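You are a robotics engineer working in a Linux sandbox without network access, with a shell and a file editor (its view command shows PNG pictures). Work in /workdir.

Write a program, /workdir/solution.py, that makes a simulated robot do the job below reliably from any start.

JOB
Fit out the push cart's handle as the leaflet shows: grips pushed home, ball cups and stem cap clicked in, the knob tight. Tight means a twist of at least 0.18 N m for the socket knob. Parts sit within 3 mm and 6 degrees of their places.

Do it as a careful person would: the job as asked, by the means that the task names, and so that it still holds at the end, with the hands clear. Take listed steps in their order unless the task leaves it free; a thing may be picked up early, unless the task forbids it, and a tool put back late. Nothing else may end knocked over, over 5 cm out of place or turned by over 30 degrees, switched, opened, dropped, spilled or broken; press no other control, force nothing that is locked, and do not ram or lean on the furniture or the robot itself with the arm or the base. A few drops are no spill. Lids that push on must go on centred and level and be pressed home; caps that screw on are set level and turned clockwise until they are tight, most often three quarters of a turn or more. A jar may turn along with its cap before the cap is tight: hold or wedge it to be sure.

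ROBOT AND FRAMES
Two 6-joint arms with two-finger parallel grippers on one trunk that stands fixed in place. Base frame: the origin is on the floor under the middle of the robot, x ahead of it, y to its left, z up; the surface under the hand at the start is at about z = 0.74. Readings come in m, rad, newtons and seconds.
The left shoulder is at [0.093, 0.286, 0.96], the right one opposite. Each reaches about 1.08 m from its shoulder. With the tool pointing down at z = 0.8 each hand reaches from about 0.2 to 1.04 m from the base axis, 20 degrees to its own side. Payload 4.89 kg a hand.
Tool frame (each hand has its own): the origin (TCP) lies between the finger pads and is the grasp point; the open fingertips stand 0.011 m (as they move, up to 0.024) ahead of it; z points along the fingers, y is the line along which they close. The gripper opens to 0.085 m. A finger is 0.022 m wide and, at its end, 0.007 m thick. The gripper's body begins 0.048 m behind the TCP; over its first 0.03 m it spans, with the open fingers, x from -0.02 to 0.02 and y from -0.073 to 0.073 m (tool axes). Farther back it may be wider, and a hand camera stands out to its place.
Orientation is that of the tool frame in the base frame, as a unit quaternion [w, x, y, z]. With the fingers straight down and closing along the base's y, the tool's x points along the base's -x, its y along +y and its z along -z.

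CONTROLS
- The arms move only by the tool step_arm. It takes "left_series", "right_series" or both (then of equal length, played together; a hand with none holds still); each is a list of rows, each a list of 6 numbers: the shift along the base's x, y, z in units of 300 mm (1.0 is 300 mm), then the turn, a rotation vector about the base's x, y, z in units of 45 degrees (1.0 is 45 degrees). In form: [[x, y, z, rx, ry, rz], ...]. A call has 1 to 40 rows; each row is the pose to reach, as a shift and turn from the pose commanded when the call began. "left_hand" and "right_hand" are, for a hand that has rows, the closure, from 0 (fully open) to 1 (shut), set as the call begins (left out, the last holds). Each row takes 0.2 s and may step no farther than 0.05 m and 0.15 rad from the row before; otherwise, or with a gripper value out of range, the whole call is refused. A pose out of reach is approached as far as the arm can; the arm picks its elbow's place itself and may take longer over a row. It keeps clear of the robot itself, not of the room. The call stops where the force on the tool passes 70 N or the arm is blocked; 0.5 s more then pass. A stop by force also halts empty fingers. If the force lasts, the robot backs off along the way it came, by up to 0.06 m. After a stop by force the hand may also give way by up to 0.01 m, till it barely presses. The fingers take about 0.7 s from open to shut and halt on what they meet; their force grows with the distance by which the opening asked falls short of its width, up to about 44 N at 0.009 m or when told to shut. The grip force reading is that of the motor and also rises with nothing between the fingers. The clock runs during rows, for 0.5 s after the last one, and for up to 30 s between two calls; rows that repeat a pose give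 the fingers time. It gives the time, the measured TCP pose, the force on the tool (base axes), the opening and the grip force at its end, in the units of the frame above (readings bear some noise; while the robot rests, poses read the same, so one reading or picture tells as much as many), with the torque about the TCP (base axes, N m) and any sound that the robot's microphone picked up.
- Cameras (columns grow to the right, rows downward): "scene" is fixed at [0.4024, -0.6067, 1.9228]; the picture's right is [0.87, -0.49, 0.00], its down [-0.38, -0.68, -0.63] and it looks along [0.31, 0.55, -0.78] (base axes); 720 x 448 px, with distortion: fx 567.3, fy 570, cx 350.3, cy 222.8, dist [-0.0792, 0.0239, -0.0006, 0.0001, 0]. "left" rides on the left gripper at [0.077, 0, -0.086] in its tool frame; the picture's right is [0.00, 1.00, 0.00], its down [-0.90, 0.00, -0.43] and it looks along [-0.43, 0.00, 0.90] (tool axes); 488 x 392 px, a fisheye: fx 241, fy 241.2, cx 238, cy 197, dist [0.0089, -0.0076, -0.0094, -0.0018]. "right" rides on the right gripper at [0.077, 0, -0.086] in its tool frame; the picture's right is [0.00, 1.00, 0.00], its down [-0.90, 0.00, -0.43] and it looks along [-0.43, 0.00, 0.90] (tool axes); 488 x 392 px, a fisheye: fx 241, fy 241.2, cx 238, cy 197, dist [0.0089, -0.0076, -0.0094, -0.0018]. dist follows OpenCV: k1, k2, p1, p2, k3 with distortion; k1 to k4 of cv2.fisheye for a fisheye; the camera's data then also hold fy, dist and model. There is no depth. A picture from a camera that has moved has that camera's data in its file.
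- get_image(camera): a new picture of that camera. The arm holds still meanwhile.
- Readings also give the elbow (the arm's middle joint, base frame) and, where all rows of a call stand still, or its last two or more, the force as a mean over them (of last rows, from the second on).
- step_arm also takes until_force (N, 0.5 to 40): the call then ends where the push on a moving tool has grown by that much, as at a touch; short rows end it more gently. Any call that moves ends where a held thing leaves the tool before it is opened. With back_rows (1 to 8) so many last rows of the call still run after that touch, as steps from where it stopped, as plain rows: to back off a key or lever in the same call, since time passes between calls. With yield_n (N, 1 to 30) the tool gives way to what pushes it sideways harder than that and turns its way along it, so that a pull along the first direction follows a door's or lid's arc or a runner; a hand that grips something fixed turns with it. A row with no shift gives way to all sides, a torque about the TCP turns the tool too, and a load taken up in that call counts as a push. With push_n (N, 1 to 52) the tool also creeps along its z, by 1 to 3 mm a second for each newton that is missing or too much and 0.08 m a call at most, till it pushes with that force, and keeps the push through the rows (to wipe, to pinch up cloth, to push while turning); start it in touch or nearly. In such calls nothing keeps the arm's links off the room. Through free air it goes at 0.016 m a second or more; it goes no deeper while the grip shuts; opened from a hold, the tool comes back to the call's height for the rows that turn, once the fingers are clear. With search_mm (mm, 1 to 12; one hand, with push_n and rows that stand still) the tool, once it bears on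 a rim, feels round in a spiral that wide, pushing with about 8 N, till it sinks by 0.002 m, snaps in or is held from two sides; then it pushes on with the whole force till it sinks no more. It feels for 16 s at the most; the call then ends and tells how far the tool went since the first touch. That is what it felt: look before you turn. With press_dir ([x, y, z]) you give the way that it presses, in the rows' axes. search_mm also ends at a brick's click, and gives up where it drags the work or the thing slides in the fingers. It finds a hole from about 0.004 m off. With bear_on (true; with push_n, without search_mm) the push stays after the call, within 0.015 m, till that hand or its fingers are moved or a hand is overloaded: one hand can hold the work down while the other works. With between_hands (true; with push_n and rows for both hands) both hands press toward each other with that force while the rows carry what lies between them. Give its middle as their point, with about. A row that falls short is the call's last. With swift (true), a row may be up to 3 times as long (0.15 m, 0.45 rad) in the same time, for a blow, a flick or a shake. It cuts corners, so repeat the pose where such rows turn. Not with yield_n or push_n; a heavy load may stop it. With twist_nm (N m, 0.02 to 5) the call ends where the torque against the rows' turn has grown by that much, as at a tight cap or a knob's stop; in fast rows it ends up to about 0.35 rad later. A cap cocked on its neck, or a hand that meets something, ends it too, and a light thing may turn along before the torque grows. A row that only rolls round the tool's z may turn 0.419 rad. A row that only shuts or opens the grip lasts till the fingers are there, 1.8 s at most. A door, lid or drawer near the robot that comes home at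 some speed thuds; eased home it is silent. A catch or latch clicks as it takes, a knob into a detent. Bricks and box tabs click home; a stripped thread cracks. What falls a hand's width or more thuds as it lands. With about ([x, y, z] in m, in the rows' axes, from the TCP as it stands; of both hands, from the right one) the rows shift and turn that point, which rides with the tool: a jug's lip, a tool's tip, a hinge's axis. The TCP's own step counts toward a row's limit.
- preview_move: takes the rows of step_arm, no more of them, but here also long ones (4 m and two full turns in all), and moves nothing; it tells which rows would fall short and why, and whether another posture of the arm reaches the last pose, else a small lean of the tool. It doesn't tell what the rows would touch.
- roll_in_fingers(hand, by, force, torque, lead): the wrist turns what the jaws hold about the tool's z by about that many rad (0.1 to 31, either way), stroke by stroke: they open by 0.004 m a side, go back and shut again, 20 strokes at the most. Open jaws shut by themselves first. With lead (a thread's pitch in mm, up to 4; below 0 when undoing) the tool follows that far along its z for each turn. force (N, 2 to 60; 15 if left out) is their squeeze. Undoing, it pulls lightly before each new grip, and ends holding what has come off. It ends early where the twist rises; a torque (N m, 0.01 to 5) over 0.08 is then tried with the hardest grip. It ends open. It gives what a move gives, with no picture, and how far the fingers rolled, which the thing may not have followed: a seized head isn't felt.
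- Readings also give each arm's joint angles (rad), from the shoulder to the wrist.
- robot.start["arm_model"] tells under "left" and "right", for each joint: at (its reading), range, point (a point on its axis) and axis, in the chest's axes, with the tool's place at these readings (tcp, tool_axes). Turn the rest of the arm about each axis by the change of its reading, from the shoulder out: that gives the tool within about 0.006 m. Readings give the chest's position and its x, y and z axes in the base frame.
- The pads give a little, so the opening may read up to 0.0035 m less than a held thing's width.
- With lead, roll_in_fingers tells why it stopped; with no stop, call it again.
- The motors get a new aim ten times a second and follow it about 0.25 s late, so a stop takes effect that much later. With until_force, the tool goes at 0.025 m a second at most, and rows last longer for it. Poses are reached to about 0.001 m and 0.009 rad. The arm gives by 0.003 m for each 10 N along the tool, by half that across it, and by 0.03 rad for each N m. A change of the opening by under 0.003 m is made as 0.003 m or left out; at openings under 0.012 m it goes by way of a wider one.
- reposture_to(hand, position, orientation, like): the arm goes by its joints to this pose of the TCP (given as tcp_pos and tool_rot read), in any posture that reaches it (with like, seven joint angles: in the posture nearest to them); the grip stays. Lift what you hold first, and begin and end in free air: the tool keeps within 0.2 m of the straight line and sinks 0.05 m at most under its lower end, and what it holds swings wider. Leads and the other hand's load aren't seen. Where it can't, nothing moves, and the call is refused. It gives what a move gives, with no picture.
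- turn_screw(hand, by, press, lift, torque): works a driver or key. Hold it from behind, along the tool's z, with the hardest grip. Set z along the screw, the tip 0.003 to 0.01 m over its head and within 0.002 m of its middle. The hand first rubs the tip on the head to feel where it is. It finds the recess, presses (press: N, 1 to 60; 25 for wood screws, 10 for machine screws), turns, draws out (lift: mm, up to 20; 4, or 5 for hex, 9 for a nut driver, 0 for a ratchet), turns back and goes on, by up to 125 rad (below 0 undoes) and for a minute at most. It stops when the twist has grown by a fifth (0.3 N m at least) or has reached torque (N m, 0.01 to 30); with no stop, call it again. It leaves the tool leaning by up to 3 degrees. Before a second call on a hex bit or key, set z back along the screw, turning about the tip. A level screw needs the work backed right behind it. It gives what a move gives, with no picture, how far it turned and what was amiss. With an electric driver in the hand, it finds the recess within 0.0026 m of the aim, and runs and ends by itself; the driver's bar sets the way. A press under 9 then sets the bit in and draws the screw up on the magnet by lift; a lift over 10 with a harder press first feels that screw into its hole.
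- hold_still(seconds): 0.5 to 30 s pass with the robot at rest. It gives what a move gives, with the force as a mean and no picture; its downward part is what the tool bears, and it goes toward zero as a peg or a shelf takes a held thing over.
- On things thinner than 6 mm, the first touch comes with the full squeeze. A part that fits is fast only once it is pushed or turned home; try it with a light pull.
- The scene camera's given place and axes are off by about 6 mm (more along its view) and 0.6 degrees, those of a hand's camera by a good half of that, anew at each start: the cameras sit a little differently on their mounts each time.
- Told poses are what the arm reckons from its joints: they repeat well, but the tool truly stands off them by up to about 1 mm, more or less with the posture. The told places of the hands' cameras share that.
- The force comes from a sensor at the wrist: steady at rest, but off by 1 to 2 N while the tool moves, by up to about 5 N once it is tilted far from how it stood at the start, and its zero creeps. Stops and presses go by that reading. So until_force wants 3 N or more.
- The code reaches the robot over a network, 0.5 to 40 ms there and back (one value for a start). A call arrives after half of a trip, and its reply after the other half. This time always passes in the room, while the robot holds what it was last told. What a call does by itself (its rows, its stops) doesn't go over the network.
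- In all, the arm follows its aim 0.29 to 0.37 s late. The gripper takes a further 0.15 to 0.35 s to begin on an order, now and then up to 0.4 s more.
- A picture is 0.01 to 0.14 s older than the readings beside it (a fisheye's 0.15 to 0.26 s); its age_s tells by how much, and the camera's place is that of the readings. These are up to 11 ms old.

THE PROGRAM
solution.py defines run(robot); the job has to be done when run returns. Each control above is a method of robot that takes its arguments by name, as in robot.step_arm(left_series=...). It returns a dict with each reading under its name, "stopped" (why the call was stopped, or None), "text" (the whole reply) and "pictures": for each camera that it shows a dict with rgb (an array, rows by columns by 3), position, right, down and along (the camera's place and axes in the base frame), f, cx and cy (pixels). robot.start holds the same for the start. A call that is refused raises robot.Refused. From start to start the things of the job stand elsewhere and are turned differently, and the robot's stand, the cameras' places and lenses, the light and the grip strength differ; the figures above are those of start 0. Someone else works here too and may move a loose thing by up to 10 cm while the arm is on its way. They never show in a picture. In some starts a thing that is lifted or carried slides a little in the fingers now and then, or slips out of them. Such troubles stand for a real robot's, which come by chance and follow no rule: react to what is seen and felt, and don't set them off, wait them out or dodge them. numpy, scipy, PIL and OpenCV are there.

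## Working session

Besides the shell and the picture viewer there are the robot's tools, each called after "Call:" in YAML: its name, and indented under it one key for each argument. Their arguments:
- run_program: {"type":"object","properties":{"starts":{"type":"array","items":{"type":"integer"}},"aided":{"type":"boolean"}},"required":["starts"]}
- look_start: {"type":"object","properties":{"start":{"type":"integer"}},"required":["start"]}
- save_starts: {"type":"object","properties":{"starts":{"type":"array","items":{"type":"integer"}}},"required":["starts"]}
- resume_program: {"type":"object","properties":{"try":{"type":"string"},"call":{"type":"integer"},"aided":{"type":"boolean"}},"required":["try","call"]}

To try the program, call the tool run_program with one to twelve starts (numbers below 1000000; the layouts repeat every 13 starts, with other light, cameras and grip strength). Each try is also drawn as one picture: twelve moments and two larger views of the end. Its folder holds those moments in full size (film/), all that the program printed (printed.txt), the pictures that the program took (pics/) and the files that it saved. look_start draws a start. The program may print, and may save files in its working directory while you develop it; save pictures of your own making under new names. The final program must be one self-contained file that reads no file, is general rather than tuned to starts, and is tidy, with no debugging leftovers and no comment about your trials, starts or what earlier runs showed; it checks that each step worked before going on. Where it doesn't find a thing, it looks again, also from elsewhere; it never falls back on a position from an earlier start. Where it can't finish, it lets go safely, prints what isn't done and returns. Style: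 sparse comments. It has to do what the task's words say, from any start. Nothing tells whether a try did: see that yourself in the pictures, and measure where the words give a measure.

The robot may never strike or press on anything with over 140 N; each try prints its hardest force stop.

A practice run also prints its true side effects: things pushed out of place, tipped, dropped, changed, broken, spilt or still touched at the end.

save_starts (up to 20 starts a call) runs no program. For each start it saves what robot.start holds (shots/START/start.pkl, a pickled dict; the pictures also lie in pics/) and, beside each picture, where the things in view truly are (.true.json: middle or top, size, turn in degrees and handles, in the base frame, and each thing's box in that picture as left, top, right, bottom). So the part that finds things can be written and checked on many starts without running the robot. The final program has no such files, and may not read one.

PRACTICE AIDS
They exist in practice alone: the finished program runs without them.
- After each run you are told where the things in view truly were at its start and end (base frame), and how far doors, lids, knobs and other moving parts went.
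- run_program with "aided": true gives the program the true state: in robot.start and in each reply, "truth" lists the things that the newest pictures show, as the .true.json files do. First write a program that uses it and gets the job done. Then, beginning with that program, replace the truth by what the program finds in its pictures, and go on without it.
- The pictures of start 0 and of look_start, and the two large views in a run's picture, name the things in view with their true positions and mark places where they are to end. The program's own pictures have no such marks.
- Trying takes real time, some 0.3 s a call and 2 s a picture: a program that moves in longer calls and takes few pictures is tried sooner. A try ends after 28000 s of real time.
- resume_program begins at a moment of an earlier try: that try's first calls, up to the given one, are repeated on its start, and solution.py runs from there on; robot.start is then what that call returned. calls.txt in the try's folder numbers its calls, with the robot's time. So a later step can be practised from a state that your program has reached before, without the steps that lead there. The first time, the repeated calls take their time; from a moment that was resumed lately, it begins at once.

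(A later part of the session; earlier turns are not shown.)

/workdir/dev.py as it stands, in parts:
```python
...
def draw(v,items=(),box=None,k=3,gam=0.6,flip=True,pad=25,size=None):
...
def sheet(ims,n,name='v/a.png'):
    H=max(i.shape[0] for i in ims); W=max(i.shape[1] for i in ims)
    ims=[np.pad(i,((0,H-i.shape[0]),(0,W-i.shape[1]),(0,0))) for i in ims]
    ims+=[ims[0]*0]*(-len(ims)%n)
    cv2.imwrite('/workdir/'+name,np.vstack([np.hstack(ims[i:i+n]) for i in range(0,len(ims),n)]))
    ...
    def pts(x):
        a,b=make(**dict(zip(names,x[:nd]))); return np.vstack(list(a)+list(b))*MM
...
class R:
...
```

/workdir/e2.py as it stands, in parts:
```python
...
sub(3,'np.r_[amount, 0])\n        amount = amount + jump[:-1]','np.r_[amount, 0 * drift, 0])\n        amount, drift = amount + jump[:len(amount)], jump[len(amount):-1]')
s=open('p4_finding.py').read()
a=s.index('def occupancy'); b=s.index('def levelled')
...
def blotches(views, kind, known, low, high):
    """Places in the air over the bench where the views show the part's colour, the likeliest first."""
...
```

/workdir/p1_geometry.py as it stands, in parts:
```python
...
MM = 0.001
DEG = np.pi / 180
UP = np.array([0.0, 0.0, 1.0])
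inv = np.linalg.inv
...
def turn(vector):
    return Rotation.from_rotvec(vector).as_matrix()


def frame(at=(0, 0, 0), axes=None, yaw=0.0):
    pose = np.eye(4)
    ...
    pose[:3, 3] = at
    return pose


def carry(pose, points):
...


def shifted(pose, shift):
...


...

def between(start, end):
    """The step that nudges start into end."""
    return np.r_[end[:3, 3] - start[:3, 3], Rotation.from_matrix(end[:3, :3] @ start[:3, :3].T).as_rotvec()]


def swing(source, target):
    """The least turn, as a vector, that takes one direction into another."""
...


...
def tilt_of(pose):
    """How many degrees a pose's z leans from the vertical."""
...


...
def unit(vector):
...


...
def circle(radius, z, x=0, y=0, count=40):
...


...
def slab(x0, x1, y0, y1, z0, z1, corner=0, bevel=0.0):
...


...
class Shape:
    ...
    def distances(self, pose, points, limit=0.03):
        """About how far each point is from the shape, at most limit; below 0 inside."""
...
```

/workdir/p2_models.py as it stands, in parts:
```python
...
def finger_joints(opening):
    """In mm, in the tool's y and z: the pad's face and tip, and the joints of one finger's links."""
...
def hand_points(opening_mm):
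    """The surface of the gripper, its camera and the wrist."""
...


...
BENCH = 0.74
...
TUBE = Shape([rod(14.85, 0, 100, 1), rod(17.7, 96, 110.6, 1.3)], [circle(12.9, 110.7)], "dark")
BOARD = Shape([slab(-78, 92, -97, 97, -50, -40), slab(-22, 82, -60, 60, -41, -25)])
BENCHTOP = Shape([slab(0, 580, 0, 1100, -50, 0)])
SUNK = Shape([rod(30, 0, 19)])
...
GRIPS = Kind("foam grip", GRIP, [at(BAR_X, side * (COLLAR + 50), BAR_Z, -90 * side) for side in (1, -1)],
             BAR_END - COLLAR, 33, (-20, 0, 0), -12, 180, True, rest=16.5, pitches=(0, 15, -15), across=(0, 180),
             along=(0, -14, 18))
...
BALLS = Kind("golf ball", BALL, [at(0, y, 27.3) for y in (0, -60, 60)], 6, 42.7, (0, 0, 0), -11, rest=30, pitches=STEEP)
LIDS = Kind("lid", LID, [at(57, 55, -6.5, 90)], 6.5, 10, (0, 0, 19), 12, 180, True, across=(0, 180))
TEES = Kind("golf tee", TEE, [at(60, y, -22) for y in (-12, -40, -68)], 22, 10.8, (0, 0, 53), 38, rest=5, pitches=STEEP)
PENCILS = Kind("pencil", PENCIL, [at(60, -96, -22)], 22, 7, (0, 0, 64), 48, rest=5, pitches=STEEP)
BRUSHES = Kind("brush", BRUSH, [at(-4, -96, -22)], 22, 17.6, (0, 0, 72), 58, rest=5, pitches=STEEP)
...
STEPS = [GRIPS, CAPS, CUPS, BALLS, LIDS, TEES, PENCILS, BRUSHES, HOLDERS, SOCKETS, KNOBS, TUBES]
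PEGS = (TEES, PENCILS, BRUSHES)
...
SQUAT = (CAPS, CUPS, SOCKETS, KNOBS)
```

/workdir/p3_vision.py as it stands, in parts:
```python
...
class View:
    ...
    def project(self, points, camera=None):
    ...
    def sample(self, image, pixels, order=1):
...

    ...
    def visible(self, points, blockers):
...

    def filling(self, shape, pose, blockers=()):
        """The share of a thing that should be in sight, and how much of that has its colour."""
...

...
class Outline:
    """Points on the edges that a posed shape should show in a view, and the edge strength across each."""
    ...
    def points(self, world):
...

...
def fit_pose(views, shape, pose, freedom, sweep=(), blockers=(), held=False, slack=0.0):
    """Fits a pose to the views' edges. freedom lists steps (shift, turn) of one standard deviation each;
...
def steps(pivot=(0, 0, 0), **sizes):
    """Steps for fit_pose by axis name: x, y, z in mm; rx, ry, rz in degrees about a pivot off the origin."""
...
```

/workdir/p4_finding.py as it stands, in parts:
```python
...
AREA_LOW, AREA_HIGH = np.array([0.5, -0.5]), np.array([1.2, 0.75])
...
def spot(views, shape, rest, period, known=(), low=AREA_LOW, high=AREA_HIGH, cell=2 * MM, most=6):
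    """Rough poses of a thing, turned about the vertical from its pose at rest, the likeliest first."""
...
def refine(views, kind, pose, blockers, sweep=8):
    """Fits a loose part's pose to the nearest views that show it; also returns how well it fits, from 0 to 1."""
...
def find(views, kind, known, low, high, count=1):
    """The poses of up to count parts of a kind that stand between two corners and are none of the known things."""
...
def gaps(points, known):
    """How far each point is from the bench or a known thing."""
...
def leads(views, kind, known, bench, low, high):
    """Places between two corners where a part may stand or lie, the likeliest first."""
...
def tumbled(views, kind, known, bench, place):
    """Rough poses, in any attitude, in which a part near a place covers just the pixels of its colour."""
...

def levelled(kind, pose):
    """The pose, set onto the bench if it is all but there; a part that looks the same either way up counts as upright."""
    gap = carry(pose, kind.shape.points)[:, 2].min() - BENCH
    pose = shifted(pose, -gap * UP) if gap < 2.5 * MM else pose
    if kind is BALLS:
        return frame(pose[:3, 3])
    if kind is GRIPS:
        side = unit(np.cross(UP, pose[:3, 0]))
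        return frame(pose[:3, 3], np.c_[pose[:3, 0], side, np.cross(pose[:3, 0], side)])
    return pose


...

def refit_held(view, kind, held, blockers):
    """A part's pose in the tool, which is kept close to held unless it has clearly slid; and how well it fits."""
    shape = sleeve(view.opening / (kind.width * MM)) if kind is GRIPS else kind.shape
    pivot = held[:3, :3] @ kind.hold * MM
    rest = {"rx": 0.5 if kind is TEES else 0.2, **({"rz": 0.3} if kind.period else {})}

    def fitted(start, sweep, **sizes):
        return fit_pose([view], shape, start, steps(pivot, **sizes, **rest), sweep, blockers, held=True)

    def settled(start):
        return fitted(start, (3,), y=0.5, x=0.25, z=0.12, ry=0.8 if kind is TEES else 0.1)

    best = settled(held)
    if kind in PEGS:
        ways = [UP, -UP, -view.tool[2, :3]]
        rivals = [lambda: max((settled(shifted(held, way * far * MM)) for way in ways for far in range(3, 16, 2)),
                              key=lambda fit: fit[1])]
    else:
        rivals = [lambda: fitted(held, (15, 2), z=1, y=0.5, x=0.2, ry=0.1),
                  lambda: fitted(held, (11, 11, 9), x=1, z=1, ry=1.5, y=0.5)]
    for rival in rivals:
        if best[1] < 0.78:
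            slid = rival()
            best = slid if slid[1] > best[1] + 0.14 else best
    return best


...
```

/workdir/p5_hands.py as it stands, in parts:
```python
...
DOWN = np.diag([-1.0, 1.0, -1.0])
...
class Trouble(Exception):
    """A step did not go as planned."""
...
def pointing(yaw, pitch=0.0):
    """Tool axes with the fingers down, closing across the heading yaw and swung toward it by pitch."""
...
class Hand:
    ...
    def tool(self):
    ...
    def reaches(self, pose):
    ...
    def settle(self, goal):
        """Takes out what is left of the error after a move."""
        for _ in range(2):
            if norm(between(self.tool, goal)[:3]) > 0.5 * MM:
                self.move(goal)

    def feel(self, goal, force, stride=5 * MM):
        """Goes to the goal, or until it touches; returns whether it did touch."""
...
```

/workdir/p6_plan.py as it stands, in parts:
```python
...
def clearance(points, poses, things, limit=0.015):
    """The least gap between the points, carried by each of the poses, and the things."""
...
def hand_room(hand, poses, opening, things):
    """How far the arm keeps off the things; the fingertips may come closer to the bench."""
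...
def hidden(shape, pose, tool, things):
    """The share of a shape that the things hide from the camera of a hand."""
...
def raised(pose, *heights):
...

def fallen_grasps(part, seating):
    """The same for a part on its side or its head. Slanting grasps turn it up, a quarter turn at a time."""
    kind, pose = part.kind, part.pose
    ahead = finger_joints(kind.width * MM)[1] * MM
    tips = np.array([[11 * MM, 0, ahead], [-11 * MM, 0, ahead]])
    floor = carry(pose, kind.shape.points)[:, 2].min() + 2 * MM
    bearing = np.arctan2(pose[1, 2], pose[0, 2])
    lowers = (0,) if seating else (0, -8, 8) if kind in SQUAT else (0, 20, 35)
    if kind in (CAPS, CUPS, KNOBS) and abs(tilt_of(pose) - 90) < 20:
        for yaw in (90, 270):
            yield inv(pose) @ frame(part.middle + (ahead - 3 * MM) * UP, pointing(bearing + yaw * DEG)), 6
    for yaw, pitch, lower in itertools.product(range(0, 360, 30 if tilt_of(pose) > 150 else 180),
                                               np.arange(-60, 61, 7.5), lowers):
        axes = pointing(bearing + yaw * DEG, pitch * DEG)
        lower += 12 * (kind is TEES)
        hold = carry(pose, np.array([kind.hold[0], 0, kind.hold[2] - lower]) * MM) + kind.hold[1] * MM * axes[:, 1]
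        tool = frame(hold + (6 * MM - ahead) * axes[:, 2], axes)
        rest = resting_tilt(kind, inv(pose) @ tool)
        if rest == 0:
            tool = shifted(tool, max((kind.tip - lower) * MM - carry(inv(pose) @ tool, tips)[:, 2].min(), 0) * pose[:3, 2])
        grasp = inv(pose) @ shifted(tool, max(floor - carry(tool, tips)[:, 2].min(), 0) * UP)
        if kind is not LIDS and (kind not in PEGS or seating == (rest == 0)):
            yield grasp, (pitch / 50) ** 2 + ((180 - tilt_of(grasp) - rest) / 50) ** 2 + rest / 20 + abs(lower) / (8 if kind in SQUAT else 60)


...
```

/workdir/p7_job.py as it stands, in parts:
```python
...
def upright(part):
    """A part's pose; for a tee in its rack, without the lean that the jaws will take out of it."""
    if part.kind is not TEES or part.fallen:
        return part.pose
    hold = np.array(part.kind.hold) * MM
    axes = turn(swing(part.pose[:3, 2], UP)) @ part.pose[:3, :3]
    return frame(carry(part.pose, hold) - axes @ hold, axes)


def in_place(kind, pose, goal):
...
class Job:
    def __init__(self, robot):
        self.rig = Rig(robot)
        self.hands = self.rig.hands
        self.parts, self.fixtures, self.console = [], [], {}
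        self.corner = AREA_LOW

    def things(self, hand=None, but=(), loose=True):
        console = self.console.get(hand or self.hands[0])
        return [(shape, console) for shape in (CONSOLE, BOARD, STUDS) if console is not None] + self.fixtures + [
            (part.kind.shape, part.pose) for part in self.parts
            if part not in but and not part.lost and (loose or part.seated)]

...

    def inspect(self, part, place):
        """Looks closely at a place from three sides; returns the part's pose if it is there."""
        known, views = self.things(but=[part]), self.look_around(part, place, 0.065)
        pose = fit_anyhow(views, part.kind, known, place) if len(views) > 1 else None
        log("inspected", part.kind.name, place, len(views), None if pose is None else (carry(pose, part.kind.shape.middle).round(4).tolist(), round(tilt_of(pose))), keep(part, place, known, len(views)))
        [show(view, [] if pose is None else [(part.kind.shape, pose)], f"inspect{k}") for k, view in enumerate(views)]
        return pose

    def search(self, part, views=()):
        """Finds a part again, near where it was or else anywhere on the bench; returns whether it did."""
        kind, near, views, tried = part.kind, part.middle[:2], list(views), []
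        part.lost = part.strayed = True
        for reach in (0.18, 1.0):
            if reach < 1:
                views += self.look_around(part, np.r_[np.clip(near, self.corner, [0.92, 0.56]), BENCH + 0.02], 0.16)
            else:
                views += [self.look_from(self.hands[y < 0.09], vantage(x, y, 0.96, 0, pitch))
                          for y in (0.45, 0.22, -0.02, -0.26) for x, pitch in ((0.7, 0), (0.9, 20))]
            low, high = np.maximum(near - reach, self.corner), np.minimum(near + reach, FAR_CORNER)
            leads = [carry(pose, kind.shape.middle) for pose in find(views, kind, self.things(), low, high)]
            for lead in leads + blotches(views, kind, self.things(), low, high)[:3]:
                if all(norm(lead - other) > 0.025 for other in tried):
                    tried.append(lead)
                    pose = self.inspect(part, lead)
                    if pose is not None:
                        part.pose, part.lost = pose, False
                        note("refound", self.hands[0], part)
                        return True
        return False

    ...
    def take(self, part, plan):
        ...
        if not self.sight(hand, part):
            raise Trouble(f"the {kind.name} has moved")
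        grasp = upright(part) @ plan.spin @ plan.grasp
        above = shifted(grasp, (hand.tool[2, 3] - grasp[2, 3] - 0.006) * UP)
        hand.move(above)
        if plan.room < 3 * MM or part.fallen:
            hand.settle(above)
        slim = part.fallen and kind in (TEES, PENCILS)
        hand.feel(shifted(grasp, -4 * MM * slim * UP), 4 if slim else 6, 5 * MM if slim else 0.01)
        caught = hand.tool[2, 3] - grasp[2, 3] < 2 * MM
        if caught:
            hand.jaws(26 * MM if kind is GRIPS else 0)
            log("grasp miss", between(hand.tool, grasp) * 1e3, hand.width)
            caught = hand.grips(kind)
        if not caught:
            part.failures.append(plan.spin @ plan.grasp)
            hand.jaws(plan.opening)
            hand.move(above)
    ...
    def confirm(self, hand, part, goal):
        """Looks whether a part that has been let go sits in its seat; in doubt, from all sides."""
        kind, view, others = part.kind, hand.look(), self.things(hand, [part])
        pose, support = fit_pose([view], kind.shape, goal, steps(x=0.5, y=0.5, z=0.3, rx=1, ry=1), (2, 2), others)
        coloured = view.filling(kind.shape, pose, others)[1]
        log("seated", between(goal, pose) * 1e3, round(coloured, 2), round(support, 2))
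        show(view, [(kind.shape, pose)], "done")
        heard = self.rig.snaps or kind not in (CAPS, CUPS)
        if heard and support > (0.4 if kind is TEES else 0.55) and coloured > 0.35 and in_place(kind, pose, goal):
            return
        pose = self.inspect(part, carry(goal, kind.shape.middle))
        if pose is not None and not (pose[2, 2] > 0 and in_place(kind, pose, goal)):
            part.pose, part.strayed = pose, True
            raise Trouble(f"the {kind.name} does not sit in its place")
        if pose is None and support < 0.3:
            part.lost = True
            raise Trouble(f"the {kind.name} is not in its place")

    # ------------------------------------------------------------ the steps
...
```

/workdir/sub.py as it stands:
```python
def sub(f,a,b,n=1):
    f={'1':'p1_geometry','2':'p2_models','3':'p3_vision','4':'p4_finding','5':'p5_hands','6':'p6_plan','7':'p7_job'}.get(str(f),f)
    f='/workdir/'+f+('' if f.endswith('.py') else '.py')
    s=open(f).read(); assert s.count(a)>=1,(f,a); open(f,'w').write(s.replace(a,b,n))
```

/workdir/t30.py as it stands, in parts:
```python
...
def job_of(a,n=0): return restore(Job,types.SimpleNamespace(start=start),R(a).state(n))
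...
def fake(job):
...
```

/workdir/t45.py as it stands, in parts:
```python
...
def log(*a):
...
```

View /workdir/v/a.png

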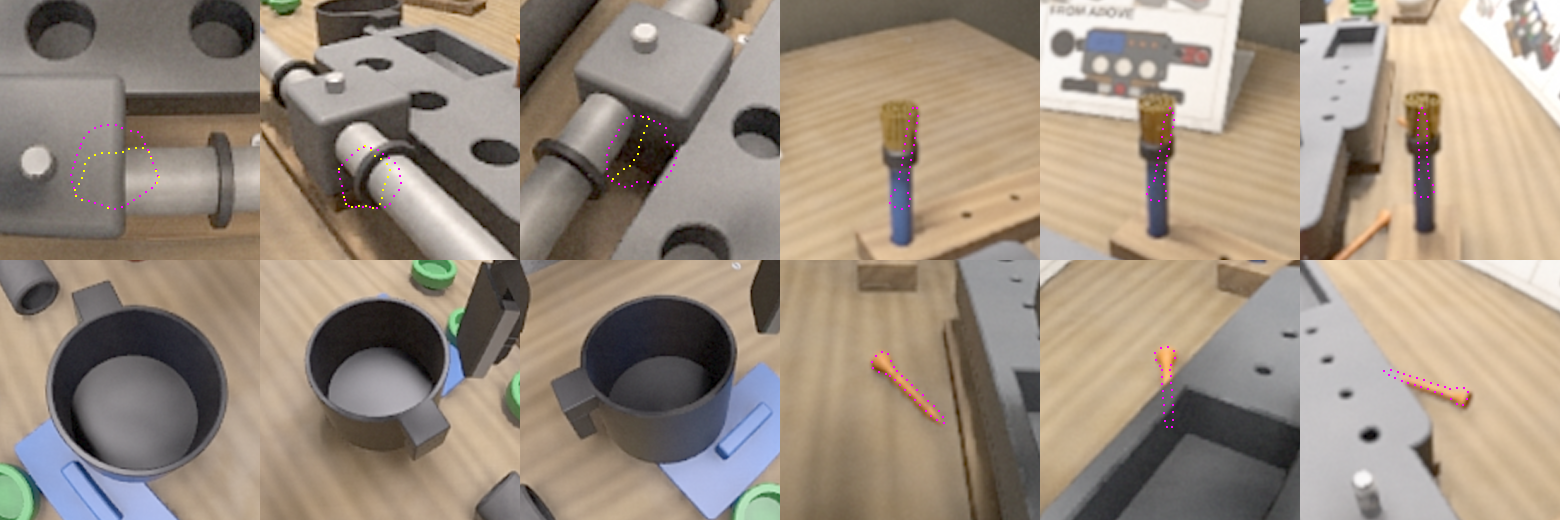

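```bash
cd /workdir; cat > e5.py <<'E'
s=open('p4_finding.py').read()
a=s.index('def levelled('); b=s.index('def refit_held(')
s=s[:a]+'''def lead_shown(views, pose, known):
    """How much darker than all around it a pencil's tip is; a middling value where it is hidden."""
    tip = carry(pose, np.outer([82, 84, 86, 88], UP) * MM)
    marks = [np.median(view.sample(view.light, view.project(tip[2]) + circle(4, 0)[:, :2]))
             - view.sample(view.light, view.project(tip)[:, None] + circle(0.8, 0, count=6)[:, :2]).min()
             for view in views if view.visible(tip, known).all()]
    return np.median(marks) if marks else 0.2


def at_rest(views, kind, pose, known):
    """A fitted pose, lowered onto what bears the part; its symmetries are settled by the way it stands."""
    skin = carry(pose, kind.shape.skin(2 * MM))
    pose = shifted(pose, -max(gaps(skin, known).min(), min(skin[:, 2].min() - BENCH, 0), 0 if skin[:, 2].min() > BENCH else -1) * UP)
    if kind is BALLS:
        return frame(pose[:3, 3])
    if kind is GRIPS:
        side = unit(np.cross(UP, pose[:3, 0]))
        return frame(pose[:3, 3], np.c_[pose[:3, 0], side, np.cross(pose[:3, 0], side)])
    if kind is PENCILS:
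        log("  lead", [round(lead_shown(views, way, known), 2) for way in (pose, pose @ frame(74 * MM * UP, DOWN))])
        return max(pose, pose @ frame(74 * MM * UP, DOWN), key=lambda way: lead_shown(views, way, known))
    return pose


def fit_anyhow(views, kind, known, bench, place, guesses=()):
    """The pose of a part that stands or lies near a place, from close views; None if it is not there."""
    shape, best = kind.shape, (25, None)
    rough = spot(views, shape, frame((BENCH + kind.rest * MM) * UP), kind.period * DEG, known, place[:2] - 0.04, place[:2] + 0.04)
    standing = [refine(views, kind, pose, known)[0] for pose, _ in rough[:2]]
    for index, pose in enumerate(standing * 2 + list(guesses) + tumbled(views, kind, known, bench, place)):
        free = dict(z=1, rx=3, ry=3, rz=3) if index >= len(standing) else {}
        blockers = known + [(SUNK, frame([*pose[:2, 3], BENCH]))] * bool(kind in PEGS and tilt_of(pose) < 25)
        for sweep in ((3,) * min(2 + len(free), 5), (1.5, 1.5), (1.5, 1.5)):
            pose, support = fit_pose(views, shape, pose, steps(pose[:3, :3] @ shape.middle, x=1, y=1, **free), sweep, blockers, slack=1.0)
        coloured = max(view.filling(shape, pose, blockers)[1] for view in views)
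        length = sum(len(Outline(view, shape, pose, blockers).pixels) for view in views)
        merit = (support - 0.4) * length * min(coloured + 0.3, 1) * (1 if free else 1.1)
        gap = gaps(carry(pose, shape.skin(2 * MM)), known).min()
        log("  anyhow", carry(pose, shape.middle), round(tilt_of(pose)), round(support, 2), round(coloured, 2), length, round(merit), round(gap * 1e3))
        if support > 0.55 and coloured > 0.3 and gap < 5 * MM and merit > best[0]:
            best = (merit, pose)
    return None if best[1] is None else at_rest(views, kind, best[1], known)


'''+s[b:]
s=s.replace('''    skin = carry(pose, kind.shape.skin(2 * MM))
    pose = shifted(pose, -max(gaps(skin, known).min(), min(skin[:, 2].min() - BENCH, 0), 0 if skin[:, 2].min() > BENCH else -1) * UP)
''','''    skin = carry(pose, kind.shape.skin(2 * MM))
    pose = shifted(pose, -min(max(gaps(skin, known).min(), 0), skin[:, 2].min() - BENCH) * UP)
''')
open('p4_finding.py','w').write(s)
from sub import sub
sub(2,'''slab(-22, 82, -60, 60, -41, -25)])''','''slab(-22, 82, -60, 60, -41, -25)], [], "grey")''')
E
python3 e5.py;  python3 t45.py -v 015_3:166,194,220 015_5:273,252 | grep -E "lead|^015"; (python3 t49.py 014_1 014_3 014_6 > o1.txt 2>&1 &  python3 t49.py 015_3 015_5 015_7 > o2.txt 2>&1; wait); cat o1.txt o2.txt | cut -c1-150
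```

```text
   >   lead [np.float32(0.03), np.float32(0.29)]
015_3 166 pencil (array([ 0.8634, -0.0437,  0.7947]), 90) ([0.864, -0.044, 0.793], 90)
   >   lead [np.float32(0.98), np.float32(0.42)]
015_3 194 pencil (array([0.9552, 0.0059, 0.7437]), 89) ([0.948, -0.002, 0.743], 90)
   >   lead [np.float32(0.21), np.float32(0.03)]
015_3 220 pencil (array([ 0.8199, -0.2526,  0.7433]), 90) ([0.82, -0.253, 0.743], 90)
   >   lead [np.float32(0.89), 0.2]
015_5 252 pencil (array([ 0.9343, -0.2043,  0.7877]), 7) ([0.935, -0.204, 0.789], 7)
   >   lead [np.float32(0.38), 0.2]
015_5 273 pencil (array([ 0.9119, -0.0516,  0.7438]), 91) ([0.916, -0.052, 0.743], 90)
014_3 286 ball cup ([0.8158, 0.1668, 0.8007], 1) None 4.8
014_3 324 ball cup ([0.8282, 0.1912, 0.8006], 0) None 5.3
ok 18
015_3 46 golf tee ([0.8403, -0.102, 0.745], 89) ([0.844, -0.102, 0.743], 86) 4.5
015_3 194 pencil ([0.9552, 0.0059, 0.7437], 89) ([0.948, -0.002, 0.743], 90) 4.4
015_5 237 golf tee ([0.8974, -0.066, 0.7452], 90) ([0.899, -0.066, 0.743], 86) 2.8
015_5 273 pencil ([0.9119, -0.0516, 0.7438], 91) ([0.916, -0.052, 0.743], 90) 3.0
ok 37
```

```bash
cd /workdir; cat t39.py; echo ------; cat t40.py; echo -----; sed -n 1,30p t30.py
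```

```text
__name__='x'
exec(open('t30.py').read())
def log(*a): print('   >',*a,flush=True)
rng=np.random.default_rng(int(sys.argv[1]))
for kind,tilt in ((TEES,86),(PENCILS,90),(BRUSHES,88),(TUBES,88),(CUPS,180),(CUPS,51),(CAPS,90),(CAPS,180),(KNOBS,66),(KNOBS,180),(HOLDERS,90),(SOCKETS,180)):
    job=fake(job_of('012_6')); C=job.console[job.hands[0]]
    for k in STEPS[:STEPS.index(kind)]:
        for p,s in zip([p for p in job.parts if p.kind is k],k.seats): p.pose=C@s; p.seated=True
    part=[p for p in job.parts if p.kind is kind][0]
    ax=turn(rng.uniform(0,6.3)*UP)@turn([0,tilt*DEG,0])@turn(np.pi*UP*(kind is HOLDERS))
    while 1:
        xy=np.array([rng.uniform(.75,.95),rng.uniform(-.24,-.1) if STEPS.index(kind)>4 and kind is not HOLDERS else rng.uniform(.2,.4)])
        part.pose=frame([*(xy-(ax@kind.shape.middle)[:2]),BENCH-(kind.shape.points@ax[2]).min()],ax)
        if clearance(kind.shape.skin(.004),[part.pose],job.things(but=[part]))>.004: break
    part.strayed=True; t=time.time(); print('##',kind.name,tilt,xy,round(np.degrees(np.arctan2(ax[1,2],ax[0,2]))))
    try:
        for _ in range(5):
            if job.advance(kind,kind.seats[0]): break
    except DeadEnd as e: print('   DEAD END',e)
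    print('   time',round(time.time()-t),part.seated,flush=True)
------
__name__='x'
exec(open('t30.py').read())
def log(*a): print('   >',*a,flush=True)
K={k.name.split()[-1]:k for k in STEPS}
kind=K[sys.argv[1]]; tilt=float(sys.argv[2]); xy=np.array([float(sys.argv[3]),float(sys.argv[4])])
job=fake(job_of('012_6')); C=job.console[job.hands[0]]
for k in STEPS[:STEPS.index(kind)]:
    for p,s in zip([p for p in job.parts if p.kind is k],k.seats): p.pose=C@s; p.seated=True
part=[p for p in job.parts if p.kind is kind][0]
print([(p.kind.name[-4:],p.pose[:2,3].round(2).tolist()) for p in job.parts if not p.seated])
for b in range(0,360,45):
    ax=turn(b*DEG*UP)@turn([0,tilt*DEG,0])@turn(np.pi*UP*(kind is HOLDERS))
    part.pose=frame([*(xy-(ax@kind.shape.middle)[:2]),BENCH-(kind.shape.points@ax[2]).min()],ax)
    th=job.things(but=[part]); print('bearing',b,'free',round(clearance(kind.shape.skin(.004),[part.pose],th,.1)*1e3))
    for g,c in sorted(fallen_grasps(part,False),key=lambda e:e[1])[:int(sys.argv[5])]:
        T=part.pose@g; out=[]
        for h in job.hands:
            P=h.posture(T); pts=hand_points(round(kind.width+8))
            out.append(f"{h.side[0]} reach {h.reaches(T)*1} st {P.stretch:.2f} roll {P.roll:.1f} fold {P.fold:.2f} wrist {wrist_room(h,[T],th)*1e3:.0f}")
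        print('   pitch',round(np.degrees(np.arccos(-T[2,2]))),'slant',round(np.degrees(np.arccos(-g[2,2]))),'camup',round(T[2,0],2),'floor',round(1e3*((pts@T[2,:3]).min()+T[2,3]-BENCH),1),'cl',round(1e3*clearance(pts,[T],th)),*out,sep=' ')
-----
# offline dry run of the planning logic: parts are teleported
exec(open('dev.py').read())
import types,glob
H=open('hooks.py').read(); exec(H[H.index('def pitches'):H.index('_persist=')])
start=pickle.load(open('shots/0/start.pkl','rb'))
def job_of(a,n=0): return restore(Job,types.SimpleNamespace(start=start),R(a).state(n))
def log(*a):
    if a[0]!='=====' or a[3]<4: print('   >',*a,flush=True)
def fake(job):
    def take(part,plan): plan.hand.cur=part; job.last=plan
    def set_down(hand,goal): hand.cur.pose=goal
    def seat(part,plan):
        part.pose=plan.goal; part.seated=True
        if part.kind is KNOBS:
            th=job.things(but=[part]); g=stroke_start(plan.hand,plan.goal,plan.grasp,th)
            print('      stroke room',min(round(1e3*hand_room(plan.hand,[g@frame(yaw=-a*DEG)@plan.grasp],.0396,th),1) for a in range(0,73,12)))
    job.take,job.set_down,job.seat=take,set_down,seat
    return job
def dry(job,tag):
    t=time.time(); print('##',tag,len(job.parts))
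    try:
        job.persist(job.free_hemmed)
        for kind in STEPS:
            for s in kind.seats: job.persist(job.advance,kind,s)
    except DeadEnd as e: print('   DEAD END',e)
    print('   time',round(time.time()-t),'unseated',[p.kind.name for p in job.parts if not p.seated],flush=True)
if __name__=='__main__':
  for a in sys.argv[1:]: dry(fake(job_of(a)),a)
```

```bash
cd /workdir; cat > t50.py <<'E'
# how many fallen pegs near the far edge can be pinched, by grasp family
__name__='x'
exec(open('t30.py').read())
rng=np.random.default_rng(int(sys.argv[1]))
def best(job,part,th,yaws,rolls,pitches,ends):
    k=part.kind; L=k.shape.points[:,2].max()/MM; pose=part.pose; b=np.arctan2(pose[1,2],pose[0,2]); out=-1
    zs=np.arange(-6,L+7,8) if ends else [k.hold[2]-l-12*(k is TEES) for l in (0,20,35)]
    w={TEES:6,PENCILS:7,BRUSHES:13}[k]
    for yaw,roll,pitch,flip,z in itertools.product(yaws,rolls,pitches,(0,180),zs):
        if yaw and not 3<z<L-3: continue
        op=w+6+22*abs(np.tan(yaw*DEG)); ax=pointing(b+(yaw+flip)*DEG,pitch*DEG)@turn([roll*DEG,0,0]); pts=hand_points(round(op))
        c=carry(pose,[0,0,z*MM]); T=frame(c-finger_joints(op*MM)[1]*MM*ax[:,2],ax)
        T=shifted(T,(BENCH+1.2*MM-((pts@T[2,:3]).min()+T[2,3]))*UP)
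        for h in job.hands:
            if h.reaches(T) and h.reaches(shifted(T,.07*UP)) and hand_room(h,raised(T,0,12,25,45),op*MM,th)>.0005: return 1
    return 0
tot=np.zeros(5); n=0
for it in range(int(sys.argv[2])):
    kind,tilt=((TEES,86),(TEES,86),(TEES,86),(PENCILS,90),(BRUSHES,88))[it%5]
    job=fake(job_of(rng.choice(['012_6','012_4','012_8','012_9','012_10','012_11','012_12','012_13','012_14','012_15','012_18','012_20','015_3']))); C=job.console[job.hands[0]]
    for k in STEPS[:STEPS.index(kind)]:
        for p,s in zip([p for p in job.parts if p.kind is k],k.seats): p.pose=C@s; p.seated=True
    part=[p for p in job.parts if p.kind is kind][0]; th=job.things(but=[part]); a=part.pose[:2,3]; g=(C@kind.seats[0])[:2,3]
    while 1:
        ax=turn(rng.uniform(0,6.3)*UP)@turn([0,tilt*DEG,0]); xy=a+(g-a)*rng.uniform(.1,1)+rng.normal(size=2)*.035
        part.pose=frame([*(xy-(ax@kind.shape.middle)[:2]),BENCH-(kind.shape.points@ax[2]).min()],ax)
        if clearance(kind.shape.skin(.002),[part.pose],th)>.0005: break
    P=(0,8,-8,15,-15,25,-25,35,-35); r=[]
    for fam in (((0,),(0,),P,0),((0,),(0,),P,1),((0,),(0,10,-10),P,1),((0,20,-20,40,-40),(0,),P,1),((0,20,-20,40,-40),(0,10,-10),P,1)):
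        r.append(1 if r and (r[0] or r[1:2]==[1]) else best(job,part,th,*fam))
    tot+=r; n+=1
    if not r[1]: print(kind.name,xy.round(3),round(np.degrees(np.arctan2(ax[1,2],ax[0,2]))),r,flush=True)
print(tot,n)
E
(timeout 560 python3 t50.py 1 40 > o1.txt 2>&1 & timeout 560 python3 t50.py 2 40 > o2.txt 2>&1; wait); cat o1.txt o2.txt
```

```text
golf tee [ 0.965 -0.047] -10 [0, 0, 0, 1, 1]
golf tee [0.909 0.032] -80 [0, 0, 0, 0, 0]
pencil [ 0.845 -0.046] -127 [0, 0, 0, 0, 0]
golf tee [ 0.886 -0.06 ] 38 [0, 0, 0, 0, 0]
golf tee [ 0.922 -0.003] -120 [0, 0, 0, 0, 0]
golf tee [0.917 0.015] -98 [0, 0, 0, 0, 0]
golf tee [ 0.878 -0.038] -12 [0, 0, 1, 0, 1]
golf tee [ 0.876 -0.017] -166 [0, 0, 0, 0, 0]
pencil [ 0.894 -0.034] -118 [0, 0, 0, 0, 0]
golf tee [ 0.852 -0.078] 95 [0, 0, 0, 0, 0]
golf tee [ 0.909 -0.034] -125 [0, 0, 0, 0, 0]
golf tee [ 0.863 -0.06 ] 78 [0, 0, 0, 0, 0]
brush [ 0.783 -0.039] -12 [0, 0, 1, 0, 1]
golf tee [ 0.955 -0.043] -161 [0, 0, 0, 0, 0]
golf tee [ 0.883 -0.028] 20 [0, 0, 0, 0, 0]
golf tee [ 0.891 -0.055] 160 [0, 0, 0, 0, 0]
golf tee [ 0.862 -0.047] -116 [0, 0, 0, 0, 0]
golf tee [ 0.902 -0.03 ] 71 [0, 0, 0, 0, 0]
brush [ 0.839 -0.033] -4 [0, 0, 0, 0, 0]
golf tee [ 0.894 -0.051] 94 [0, 0, 0, 0, 0]
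[14. 20. 22. 21. 23.] 40
golf tee [ 0.891 -0.029] -123 [0, 0, 0, 0, 0]
golf tee [ 0.893 -0.048] -118 [0, 0, 0, 0, 0]
golf tee [ 0.825 -0.051] 170 [0, 0, 1, 0, 1]
pencil [ 0.914 -0.013] 73 [0, 0, 0, 0, 0]
brush [ 0.879 -0.042] 158 [0, 0, 0, 0, 0]
golf tee [ 0.887 -0.061] -153 [0, 0, 0, 0, 0]
brush [ 0.808 -0.075] -163 [0, 0, 1, 0, 1]
golf tee [ 0.912 -0.141] 74 [0, 0, 1, 1, 1]
golf tee [ 0.859 -0.033] -129 [0, 0, 0, 0, 0]
golf tee [ 0.933 -0.077] 97 [0, 0, 1, 0, 1]
brush [ 0.892 -0.025] -144 [0, 0, 0, 0, 1]
golf tee [0.91  0.004] 66 [0, 0, 0, 0, 0]
pencil [ 0.924 -0.   ] 109 [0, 0, 1, 1, 1]
golf tee [ 1.013 -0.146] 85 [0, 0, 1, 1, 1]
golf tee [ 0.99  -0.149] 88 [0, 0, 1, 1, 1]
golf tee [ 0.92  -0.095] -70 [0, 0, 0, 1, 1]
pencil [ 0.863 -0.042] 33 [0, 0, 0, 0, 0]
golf tee [ 0.931 -0.008] -78 [0, 0, 1, 1, 1]
brush [ 0.883 -0.06 ] -91 [0, 0, 0, 0, 0]
golf tee [ 0.862 -0.024] -26 [0, 0, 0, 0, 0]
golf tee [ 0.843 -0.058] -116 [0, 0, 0, 0, 0]
pencil [ 0.871 -0.042] 17 [0, 0, 0, 0, 0]
golf tee [ 0.912 -0.073] 134 [0, 0, 0, 1, 1]
golf tee [ 0.864 -0.048] -83 [0, 0, 0, 0, 0]
pencil [ 0.922 -0.041] 165 [0, 0, 1, 0, 1]
[12. 15. 24. 22. 27.] 40
```

```bash
cd /workdir; awk '/^124 look/,/^150 /' runs/015_start5/log.txt | grep -v -E "rough|anyhow" | cut -c1-170
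```

```text
124 look left
   > inspected golf tee [0.9537, 0.2002, 0.743] 3 ([0.9572, 0.1792, 0.7442], 87) ('TRUE', ([0.957, 0.178, 0.743], 86))
   > refound golf tee [0.9572, 0.1792, 0.7442] 87 TRUE ([0.957, 0.178, 0.743], 86)
   > ===== golf tee left 11.3 2.15 [45, -42]
125 l 13 {left_hand: 0.68} t 260.9 [0.9523, 0.2058, 0.7965] F [-0.3, 1.6, -2.9] M [-0.44, -0.14, 0.04] w 0.0274 0.0
126 look left
   > sighted golf tee [ -1.27   0.05  -0.    -0.     0.   -11.74] 0.85
127 l 1  t 261.9 [0.9522, 0.2053, 0.7907] F [-1.0, 1.6, -3.3] M [-0.49, -0.2, 0.09] w 0.0274 0.1
128 l 6 {until_force: 4} t 263.8 [0.9521, 0.205, 0.7689] F [-1.7, 0.9, -3.5] M [-0.44, -0.27, 0.2] w 0.0274 0.1
   | stopped in row 6 (left hand): touch
129 l 1 {left_hand: 0.68} t 264.7 [0.9522, 0.2051, 0.7691] F [-1.7, 1.1, -3.6] M [-0.47, -0.27, 0.19] w 0.0274 0.1
130 l 1  t 265.6 [0.9516, 0.2056, 0.7902] F [-1.2, 0.9, -3.3] M [-0.42, -0.23, 0.12] w 0.0274 0.1
   > TROUBLE the golf tee was not caught
   > ===== golf tee left 11.2 3.15 [45, -42]
131 l 7 {left_hand: 0.68} t 267.9 [0.9524, 0.2048, 0.7968] F [-1.1, 1.6, -3.3] M [-0.48, -0.22, 0.11] w 0.0274 0.0
132 look left
   > sighted golf tee [ 0.33 -0.02 -0.    0.    0.    4.09] 0.95
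133 l 1  t 268.9 [0.9526, 0.2063, 0.7908] F [-1.4, 1.1, -3.4] M [-0.42, -0.26, 0.16] w 0.0274 0.2
134 l 1  t 269.8 [0.9525, 0.2048, 0.7908] F [-1.2, 1.7, -3.6] M [-0.5, -0.23, 0.11] w 0.0274 0.0
135 l 1  t 270.7 [0.9523, 0.2048, 0.7906] F [-0.3, 0.9, -3.4] M [-0.42, -0.15, 0.04] w 0.0274 0.0
136 l 6 {until_force: 4} t 272.7 [0.9525, 0.2056, 0.7683] F [-0.7, 1.4, -2.6] M [-0.37, -0.19, 0.08] w 0.0274 0.1
   | stopped in row 6 (left hand): touch
137 l 1 {left_hand: 1.0} t 274.2 [0.9527, 0.2061, 0.7707] F [-1.7, 1.4, 2.3] M [-0.4, -0.28, 0.16] w 0.0 20.9
   > grasp miss [-0.18 -0.65 -4.03  3.53  5.37 -0.38] 0.0
138 l 1 {left_hand: 0.68} t 276.5 [0.9527, 0.2061, 0.7709] F [-1.1, 0.9, -3.7] M [-0.47, -0.23, 0.11] w 0.027 0.2
139 l 1  t 277.4 [0.9522, 0.2049, 0.7882] F [-1.9, 1.0, -4.2] M [-0.52, -0.29, 0.18] w 0.027 0.1
   > TROUBLE the golf tee was not caught
   > ===== golf tee left 11.5 3.72 [38, -50]
140 l 7 {left_hand: 0.68} t 279.8 [0.953, 0.2043, 0.7977] F [-0.6, 1.5, -2.5] M [-0.38, -0.15, 0.05] w 0.027 0.0
141 look left
   > sighted golf tee [-4.51  4.48 -0.    0.   -0.   19.57] 0.96
   > TROUBLE the golf tee has moved
   > ===== golf tee left 11.5 3.71 [38, -50]
142 l 7 {left_hand: 0.68} t 282.2 [0.9471, 0.2077, 0.7975] F [-0.8, 0.8, -2.9] M [-0.34, -0.17, 0.08] w 0.027 0.0
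143 look left
   > sighted golf tee [ 0.05  0.   -0.    0.   -0.    0.35] 0.79
144 l 1  t 283.2 [0.9471, 0.2078, 0.7913] F [-0.7, 1.2, -2.4] M [-0.34, -0.16, 0.06] w 0.027 0.0
145 l 6 {until_force: 4} t 285.1 [0.9472, 0.2079, 0.7656] F [-1.1, 0.6, -0.2] M [-0.29, -0.25, 0.1] w 0.027 0.1
146 l 1 {left_hand: 1.0} t 286.4 [0.9475, 0.2083, 0.766] F [-0.3, 1.4, 0.9] M [-0.31, -0.24, 0.1] w 0.0099 30.9
   > grasp miss [-0.23 -0.57  1.92 -3.99 -2.1   0.98] 0.0099
147 l 3  t 287.7 [0.9476, 0.2078, 0.7879] F [-1.3, 1.2, -2.9] M [-0.36, -0.21, 0.08] w 0.0099 30.7
148 l 22  t 293.0 [0.8728, 0.1387, 0.8489] F [-1.1, 1.2, -4.3] M [-0.56, -0.12, 0.15] w 0.0099 30.5
149 l 11  t 295.9 [0.8734, 0.0985, 0.8553] F [-0.2, 0.8, -3.5] M [-0.45, -0.03, 0.08] w 0.0099 31.0
150 look left
```

```bash
cd /workdir; for d in runs/015_start*; do awk '/=====/{h=$0; s=0} /until_force: 4/{ if(h ~ /tee|pencil|brush/ && !s){ if(prev ~ / l 1 | r 1 /){print substr(h,11,70); print "    ", substr($0,1,95); s=1; getline; if($0 ~ /stopped/) print "     touch"}}} /grasp miss/{s=1} {if($0 ~ /^[0-9]/) prev=$0}' $d/log.txt; done | head -60
```

```text
 aside golf tee right 7.8 [0.8143, -0.2673, 0.7454] [0, 3] 90
     76 r 6 {until_force: 4} t 161.4 [0.8592, -0.1583, 0.7637] F [-0.7, 0.0, 2.8] M [-0.04, -0.06, -
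 golf tee right 11.3 2.0 [45, -42]
     106 r 6 {until_force: 4} t 226.1 [0.821, -0.2149, 0.7645] F [-3.4, -3.7, 0.4] M [0.04, -0.31, 0
 pencil right 4.9 2.64 [45, -45]
     172 r 6 {until_force: 4} t 375.6 [0.864, -0.0921, 0.8153] F [3.8, 1.9, 1.4] M [-0.25, 0.41, 0.3
 aside pencil right 2.1 [0.8234, -0.2977, 0.7432] [-22, -23] 90
     198 r 6 {until_force: 4} t 430.9 [0.9432, -0.007, 0.7669] F [2.5, 1.2, 1.5] M [-0.12, 0.35, -0.
     touch
 pencil right 10.1 1.96 [45, -45]
     226 r 6 {until_force: 4} t 487.6 [0.8172, -0.2206, 0.7644] F [-2.7, -2.8, -0.1] M [-0.06, -0.19
 aside golf tee left 0.9 [0.9614, 0.153, 0.7454] [-15, -15] 90
     102 l 6 {until_force: 4} t 212.9 [0.8599, 0.102, 0.8158] F [-0.5, 0.7, -0.6] M [-0.13, -0.03, 0
     touch
 golf tee left 11.3 2.15 [45, -42]
     128 l 6 {until_force: 4} t 263.8 [0.9521, 0.205, 0.7689] F [-1.7, 0.9, -3.5] M [-0.44, -0.27, 0
     touch
 golf tee left 11.2 3.15 [45, -42]
     136 l 6 {until_force: 4} t 272.7 [0.9525, 0.2056, 0.7683] F [-0.7, 1.4, -2.6] M [-0.37, -0.19, 
     touch
 golf tee left 11.5 3.71 [38, -50]
     145 l 6 {until_force: 4} t 285.1 [0.9472, 0.2079, 0.7656] F [-1.1, 0.6, -0.2] M [-0.29, -0.25, 
 aside golf tee right 12.2 [0.778, -0.2285, 0.7454] [-7, -4] 90
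     184 r 6 {until_force: 4} t 367.9 [0.7011, -0.0763, 0.765] F [0.1, -0.5, 2.2] M [0.02, 0.03, 0.0
 golf tee right 10.9 2.12 [53, -35]
     212 r 6 {until_force: 4} t 432.4 [0.7758, -0.2842, 0.7631] F [-1.4, 0.9, -0.9] M [0.16, -0.05, 
     touch
```

```bash
cd /workdir; python3 - <<'E'
exec(open('dev.py').read())
r=R('015_5'); ims=[draw(r.view(n),k=1) for n in (126,141,150)]; sheet(ims,3)
v=r.view(126); T=shifted(v.tool,(0.7689-v.tool[2,3])*UP); print(T)
pts=carry(T,hand_points(27)); print(pts[:,2].min(), pts[pts[:,2].argmin()])
for s,p in r.things(126): 
    d=s.distances(p,pts,.03); 
    if d.min()<.03: print(s.colour,p[:3,3],d.min(),pts[d.argmin()])
E
```

```text
[[ 0.1153 -0.9862  0.1192  0.9522]
 [-0.6951 -0.1658 -0.6995  0.2064]
 [ 0.7096 -0.0022 -0.7046  0.7689]
 [ 0.      0.      0.      1.    ]]
0.7441593762214427 [0.9331 0.1938 0.7442]
grey [0.8092 0.0904 0.7894] 0.016284799315951823 [0.9081 0.2055 0.7942]
grey [0.8092 0.0904 0.7894] 0.023556890169683514 [0.9243 0.2065 0.7669]
white [0.9148 0.3023 0.7701] 0.01194456893445097 [0.923  0.2772 0.7923]
```

View /workdir/v/a.png

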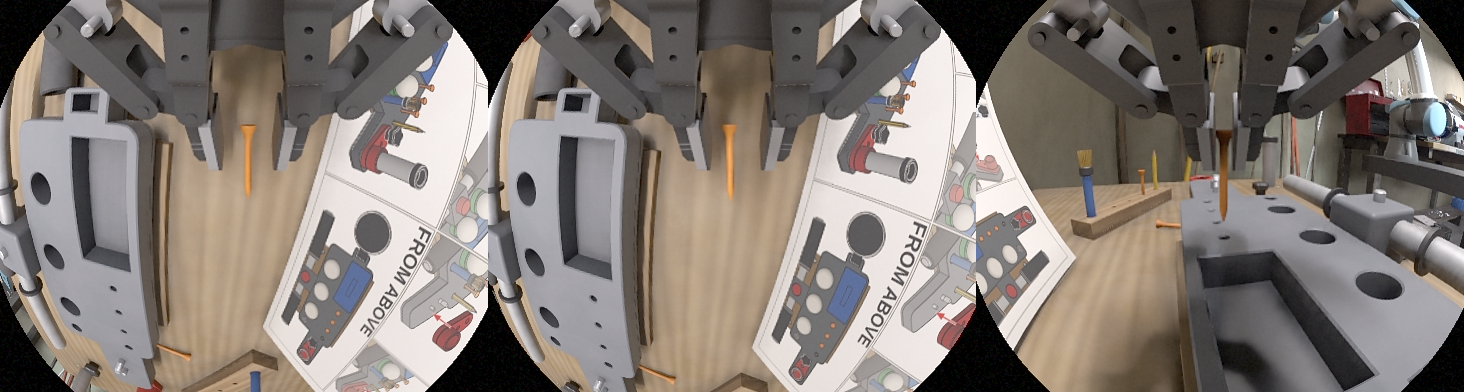

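```bash
cd /workdir; cat > e5.py <<'E'
from sub import sub
sub(4,'''    marks = [np.median(view.sample(view.light, view.project(tip[2]) + circle(4, 0)[:, :2]))
''','''    marks = [np.percentile(view.sample(view.light, view.project(tip[2]) + circle(4, 0)[:, :2]), 12)
''')
sub(4,"return np.median(marks) if marks else 0.2","return np.median(marks) if marks else 0.08")
sub(4,'''    skin = carry(pose, kind.shape.skin(2 * MM))
    pose = shifted(pose, -min(''','''    excess = tilt_of(pose) - {TEES: 86, PENCILS: 90, BRUSHES: 89}.get(kind, np.inf)
    if abs(excess) < 6:
        pose = pivoted(pose, excess * DEG * unit(np.cross(pose[:3, 2], UP)), kind.shape.middle)
    skin = carry(pose, kind.shape.skin(2 * MM))
    pose = shifted(pose, -min(''')
sub(1,'''def between(start, end):''','''def pivoted(pose, vector, point):
    """The pose turned about one of its own points."""
    axes = turn(vector) @ pose[:3, :3]
    return frame(carry(pose, point) - axes @ point, axes)


def between(start, end):''')
sub(7,'''    hold = np.array(part.kind.hold) * MM
    axes = turn(swing(part.pose[:3, 2], UP)) @ part.pose[:3, :3]
    return frame(carry(part.pose, hold) - axes @ hold, axes)
''','''    return pivoted(part.pose, swing(part.pose[:3, 2], UP), np.array(TEES.hold) * MM)
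''')
# planning
sub(6,'''    lowers = (0,) if seating else (0, -8, 8) if kind in SQUAT else (0, 20, 35)
''','''    lowers = (0,) if seating else (0, -8, 8) if kind in SQUAT else (0, 20, 35)
    if kind in PEGS and not seating:
        yield from pinches(part)
        return
''')
sub(6,'''        if kind is not LIDS and (kind not in PEGS or seating == (rest == 0)):''','''        if kind is not LIDS and (kind not in PEGS or rest == 0):''')
sub(6,'''def fallen_grasps(part, seating):
    """The same for a part on its side or its head. Slanting grasps turn it up, a quarter turn at a time."""''','''def pinches(part):
    """Grasps anywhere along a lying peg, which will do to fetch it into the open."""
    kind, pose = part.kind, part.pose
    ahead, length = finger_joints(0.012)[1], kind.shape.points[:, 2].max()
    floor = carry(pose, kind.shape.points)[:, 2].min() + 1.2 * MM
    edge = np.c_[np.linspace(-11, 11, 12), np.zeros(12), np.full(12, ahead)] * MM
    for z, yaw, pitch, roll in itertools.product(np.arange(-0.006, length + 0.007, 0.008), (0, 180),
                                                 (0, 8, -8, 15, -15, 25, -25, 35, -35), (0, 10, -10)):
        axes = pointing(np.arctan2(pose[1, 2], pose[0, 2]) + yaw * DEG, pitch * DEG) @ turn([roll * DEG, 0, 0])
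        tool = frame(carry(pose, z * UP) - ahead * MM * axes[:, 2], axes)
        tool = shifted(tool, (floor + abs(axes[2, 1]) * (kind.width + 20) / 2 * MM - carry(tool, edge)[:, 2].min()) * UP)
        along = carry(inv(pose) @ tool, edge)[carry(tool, edge)[:, 2] < carry(tool, edge)[:, 2].min() + 2 * MM, 2]
        if ((along > 2 * MM) & (along < length - (0.014 if kind is PENCILS else 0))).sum() > 1:
            yield inv(pose) @ tool, (pitch / 35) ** 2 + abs(roll) / 5 + 30 * abs(along.mean() - 0.7 * length)


def fallen_grasps(part, seating):
    """Grasps of a part on its side or its head. Slanting ones turn it up, a quarter turn at a time."""''')
# job
sub(7,'''        self.corner = AREA_LOW

''','''        self.corner = AREA_LOW

    @property
    def bench(self):
        return BENCHTOP, frame([*self.corner, BENCH])

''')
sub(7,'''    def inspect(self, part, place):''','''    def inspect(self, part, place, guesses=()):''')
sub(7,'''fit_anyhow(views, part.kind, known, place) if''','''fit_anyhow(views, part.kind, known, self.bench, place, guesses) if''')
sub(7,'''            leads = [carry(pose, kind.shape.middle) for pose in find(views, kind, self.things(), low, high)]
            for lead in leads + blotches(views, kind, self.things(), low, high)[:3]:
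''','''            for lead in leads(views, kind, self.things(), self.bench, low, high):
''')
sub(7,'''        hand.feel(shifted(grasp, -4 * MM * slim * UP), 4 if slim else 6, 5 * MM if slim else 0.01)
''','''        for _ in range(2):
            if hand.tool[2, 3] - grasp[2, 3] > (-1 if slim else 2) * MM:
                hand.feel(shifted(grasp, -4 * MM * slim * UP), 5 if slim else 6, 5 * MM if slim else 0.01)
''')
sub(7,'''        pose = self.inspect(part, carry(goal, kind.shape.middle))
        if pose is not None and not (pose[2, 2] > 0 and in_place(kind, pose, goal)):
            part.pose, part.strayed = pose, True
            raise Trouble(f"the {kind.name} does not sit in its place")
        if pose is None and support < 0.3:
            part.lost = True
            raise Trouble(f"the {kind.name} is not in its place")
''','''        pose = self.inspect(part, carry(goal, kind.shape.middle), [goal])
        if pose is None or part.kind is not BALLS and pose[2, 2] < 0 or not in_place(kind, pose, goal):
            part.pose, part.lost, part.strayed = goal if pose is None else pose, pose is None, True
            raise Trouble(f"the {kind.name} does not sit in its place")
''')
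E
python3 e5.py; python3 t45.py -v 015_3:166,194,220,46 015_5:273,252,237 | grep -E "lead|^015"; grep -h "> seated" runs/01[2345]_start*/log.txt | awk '{print $(NF-1),$NF}' | sort -k2 -n | head -12 | tr '\n' ';'; echo; grep -c inspected runs/01[23]_start*/log.txt | tr '\n' ' '
```

```text
015_3 46 golf tee (array([ 0.8403, -0.102 ,  0.7436]), 86) ([0.844, -0.102, 0.743], 86)
   >   lead [np.float32(-0.01), np.float32(0.12)]
015_3 166 pencil (array([ 0.8634, -0.0437,  0.7947]), 90) ([0.864, -0.044, 0.793], 90)
   >   lead [np.float32(0.1), np.float32(0.17)]
015_3 194 pencil (array([ 0.9453, -0.004 ,  0.7432]), 90) ([0.948, -0.002, 0.743], 90)
   >   lead [np.float32(0.11), np.float32(-0.01)]
015_3 220 pencil (array([ 0.8199, -0.2526,  0.7432]), 90) ([0.82, -0.253, 0.743], 90)
015_5 237 golf tee (array([ 0.8974, -0.066 ,  0.7436]), 86) ([0.899, -0.066, 0.743], 86)
   >   lead [np.float32(0.57), 0.08]
015_5 252 pencil (array([ 0.9343, -0.2043,  0.7877]), 7) ([0.935, -0.204, 0.789], 7)
   >   lead [np.float32(0.07), 0.08]
015_5 273 pencil (array([ 0.8982, -0.0486,  0.7432]), 90) ([0.916, -0.052, 0.743], 90)
0.01 0.35;] 0.39;] 0.43;] 0.44;0.02 0.45;0.06 0.45;0.02 0.47;0.47 0.47;] 0.47;] 0.47;] 0.47;] 0.47;
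runs/012_start10/log.txt:0 runs/012_start11/log.txt:0 runs/012_start12/log.txt:0 runs/012_start13/log.txt:0 runs/012_start14/log.txt:0 runs/012_start15/log.txt:0 runs/012_start18/log.txt:0 runs/012_start20/log.txt:0 runs/012_start4/log.txt:0 runs/012_start6/log.txt:0 runs/012_start8/log.txt:0 runs/012_start9/log.txt:0 runs/013_start10/log.txt:0 runs/013_start12/log.txt:0 runs/013_start14/log.txt:0 runs/013_start4/log.txt:0 runs/013_start8/log.txt:0 runs/013_start9/log.txt:0 
```

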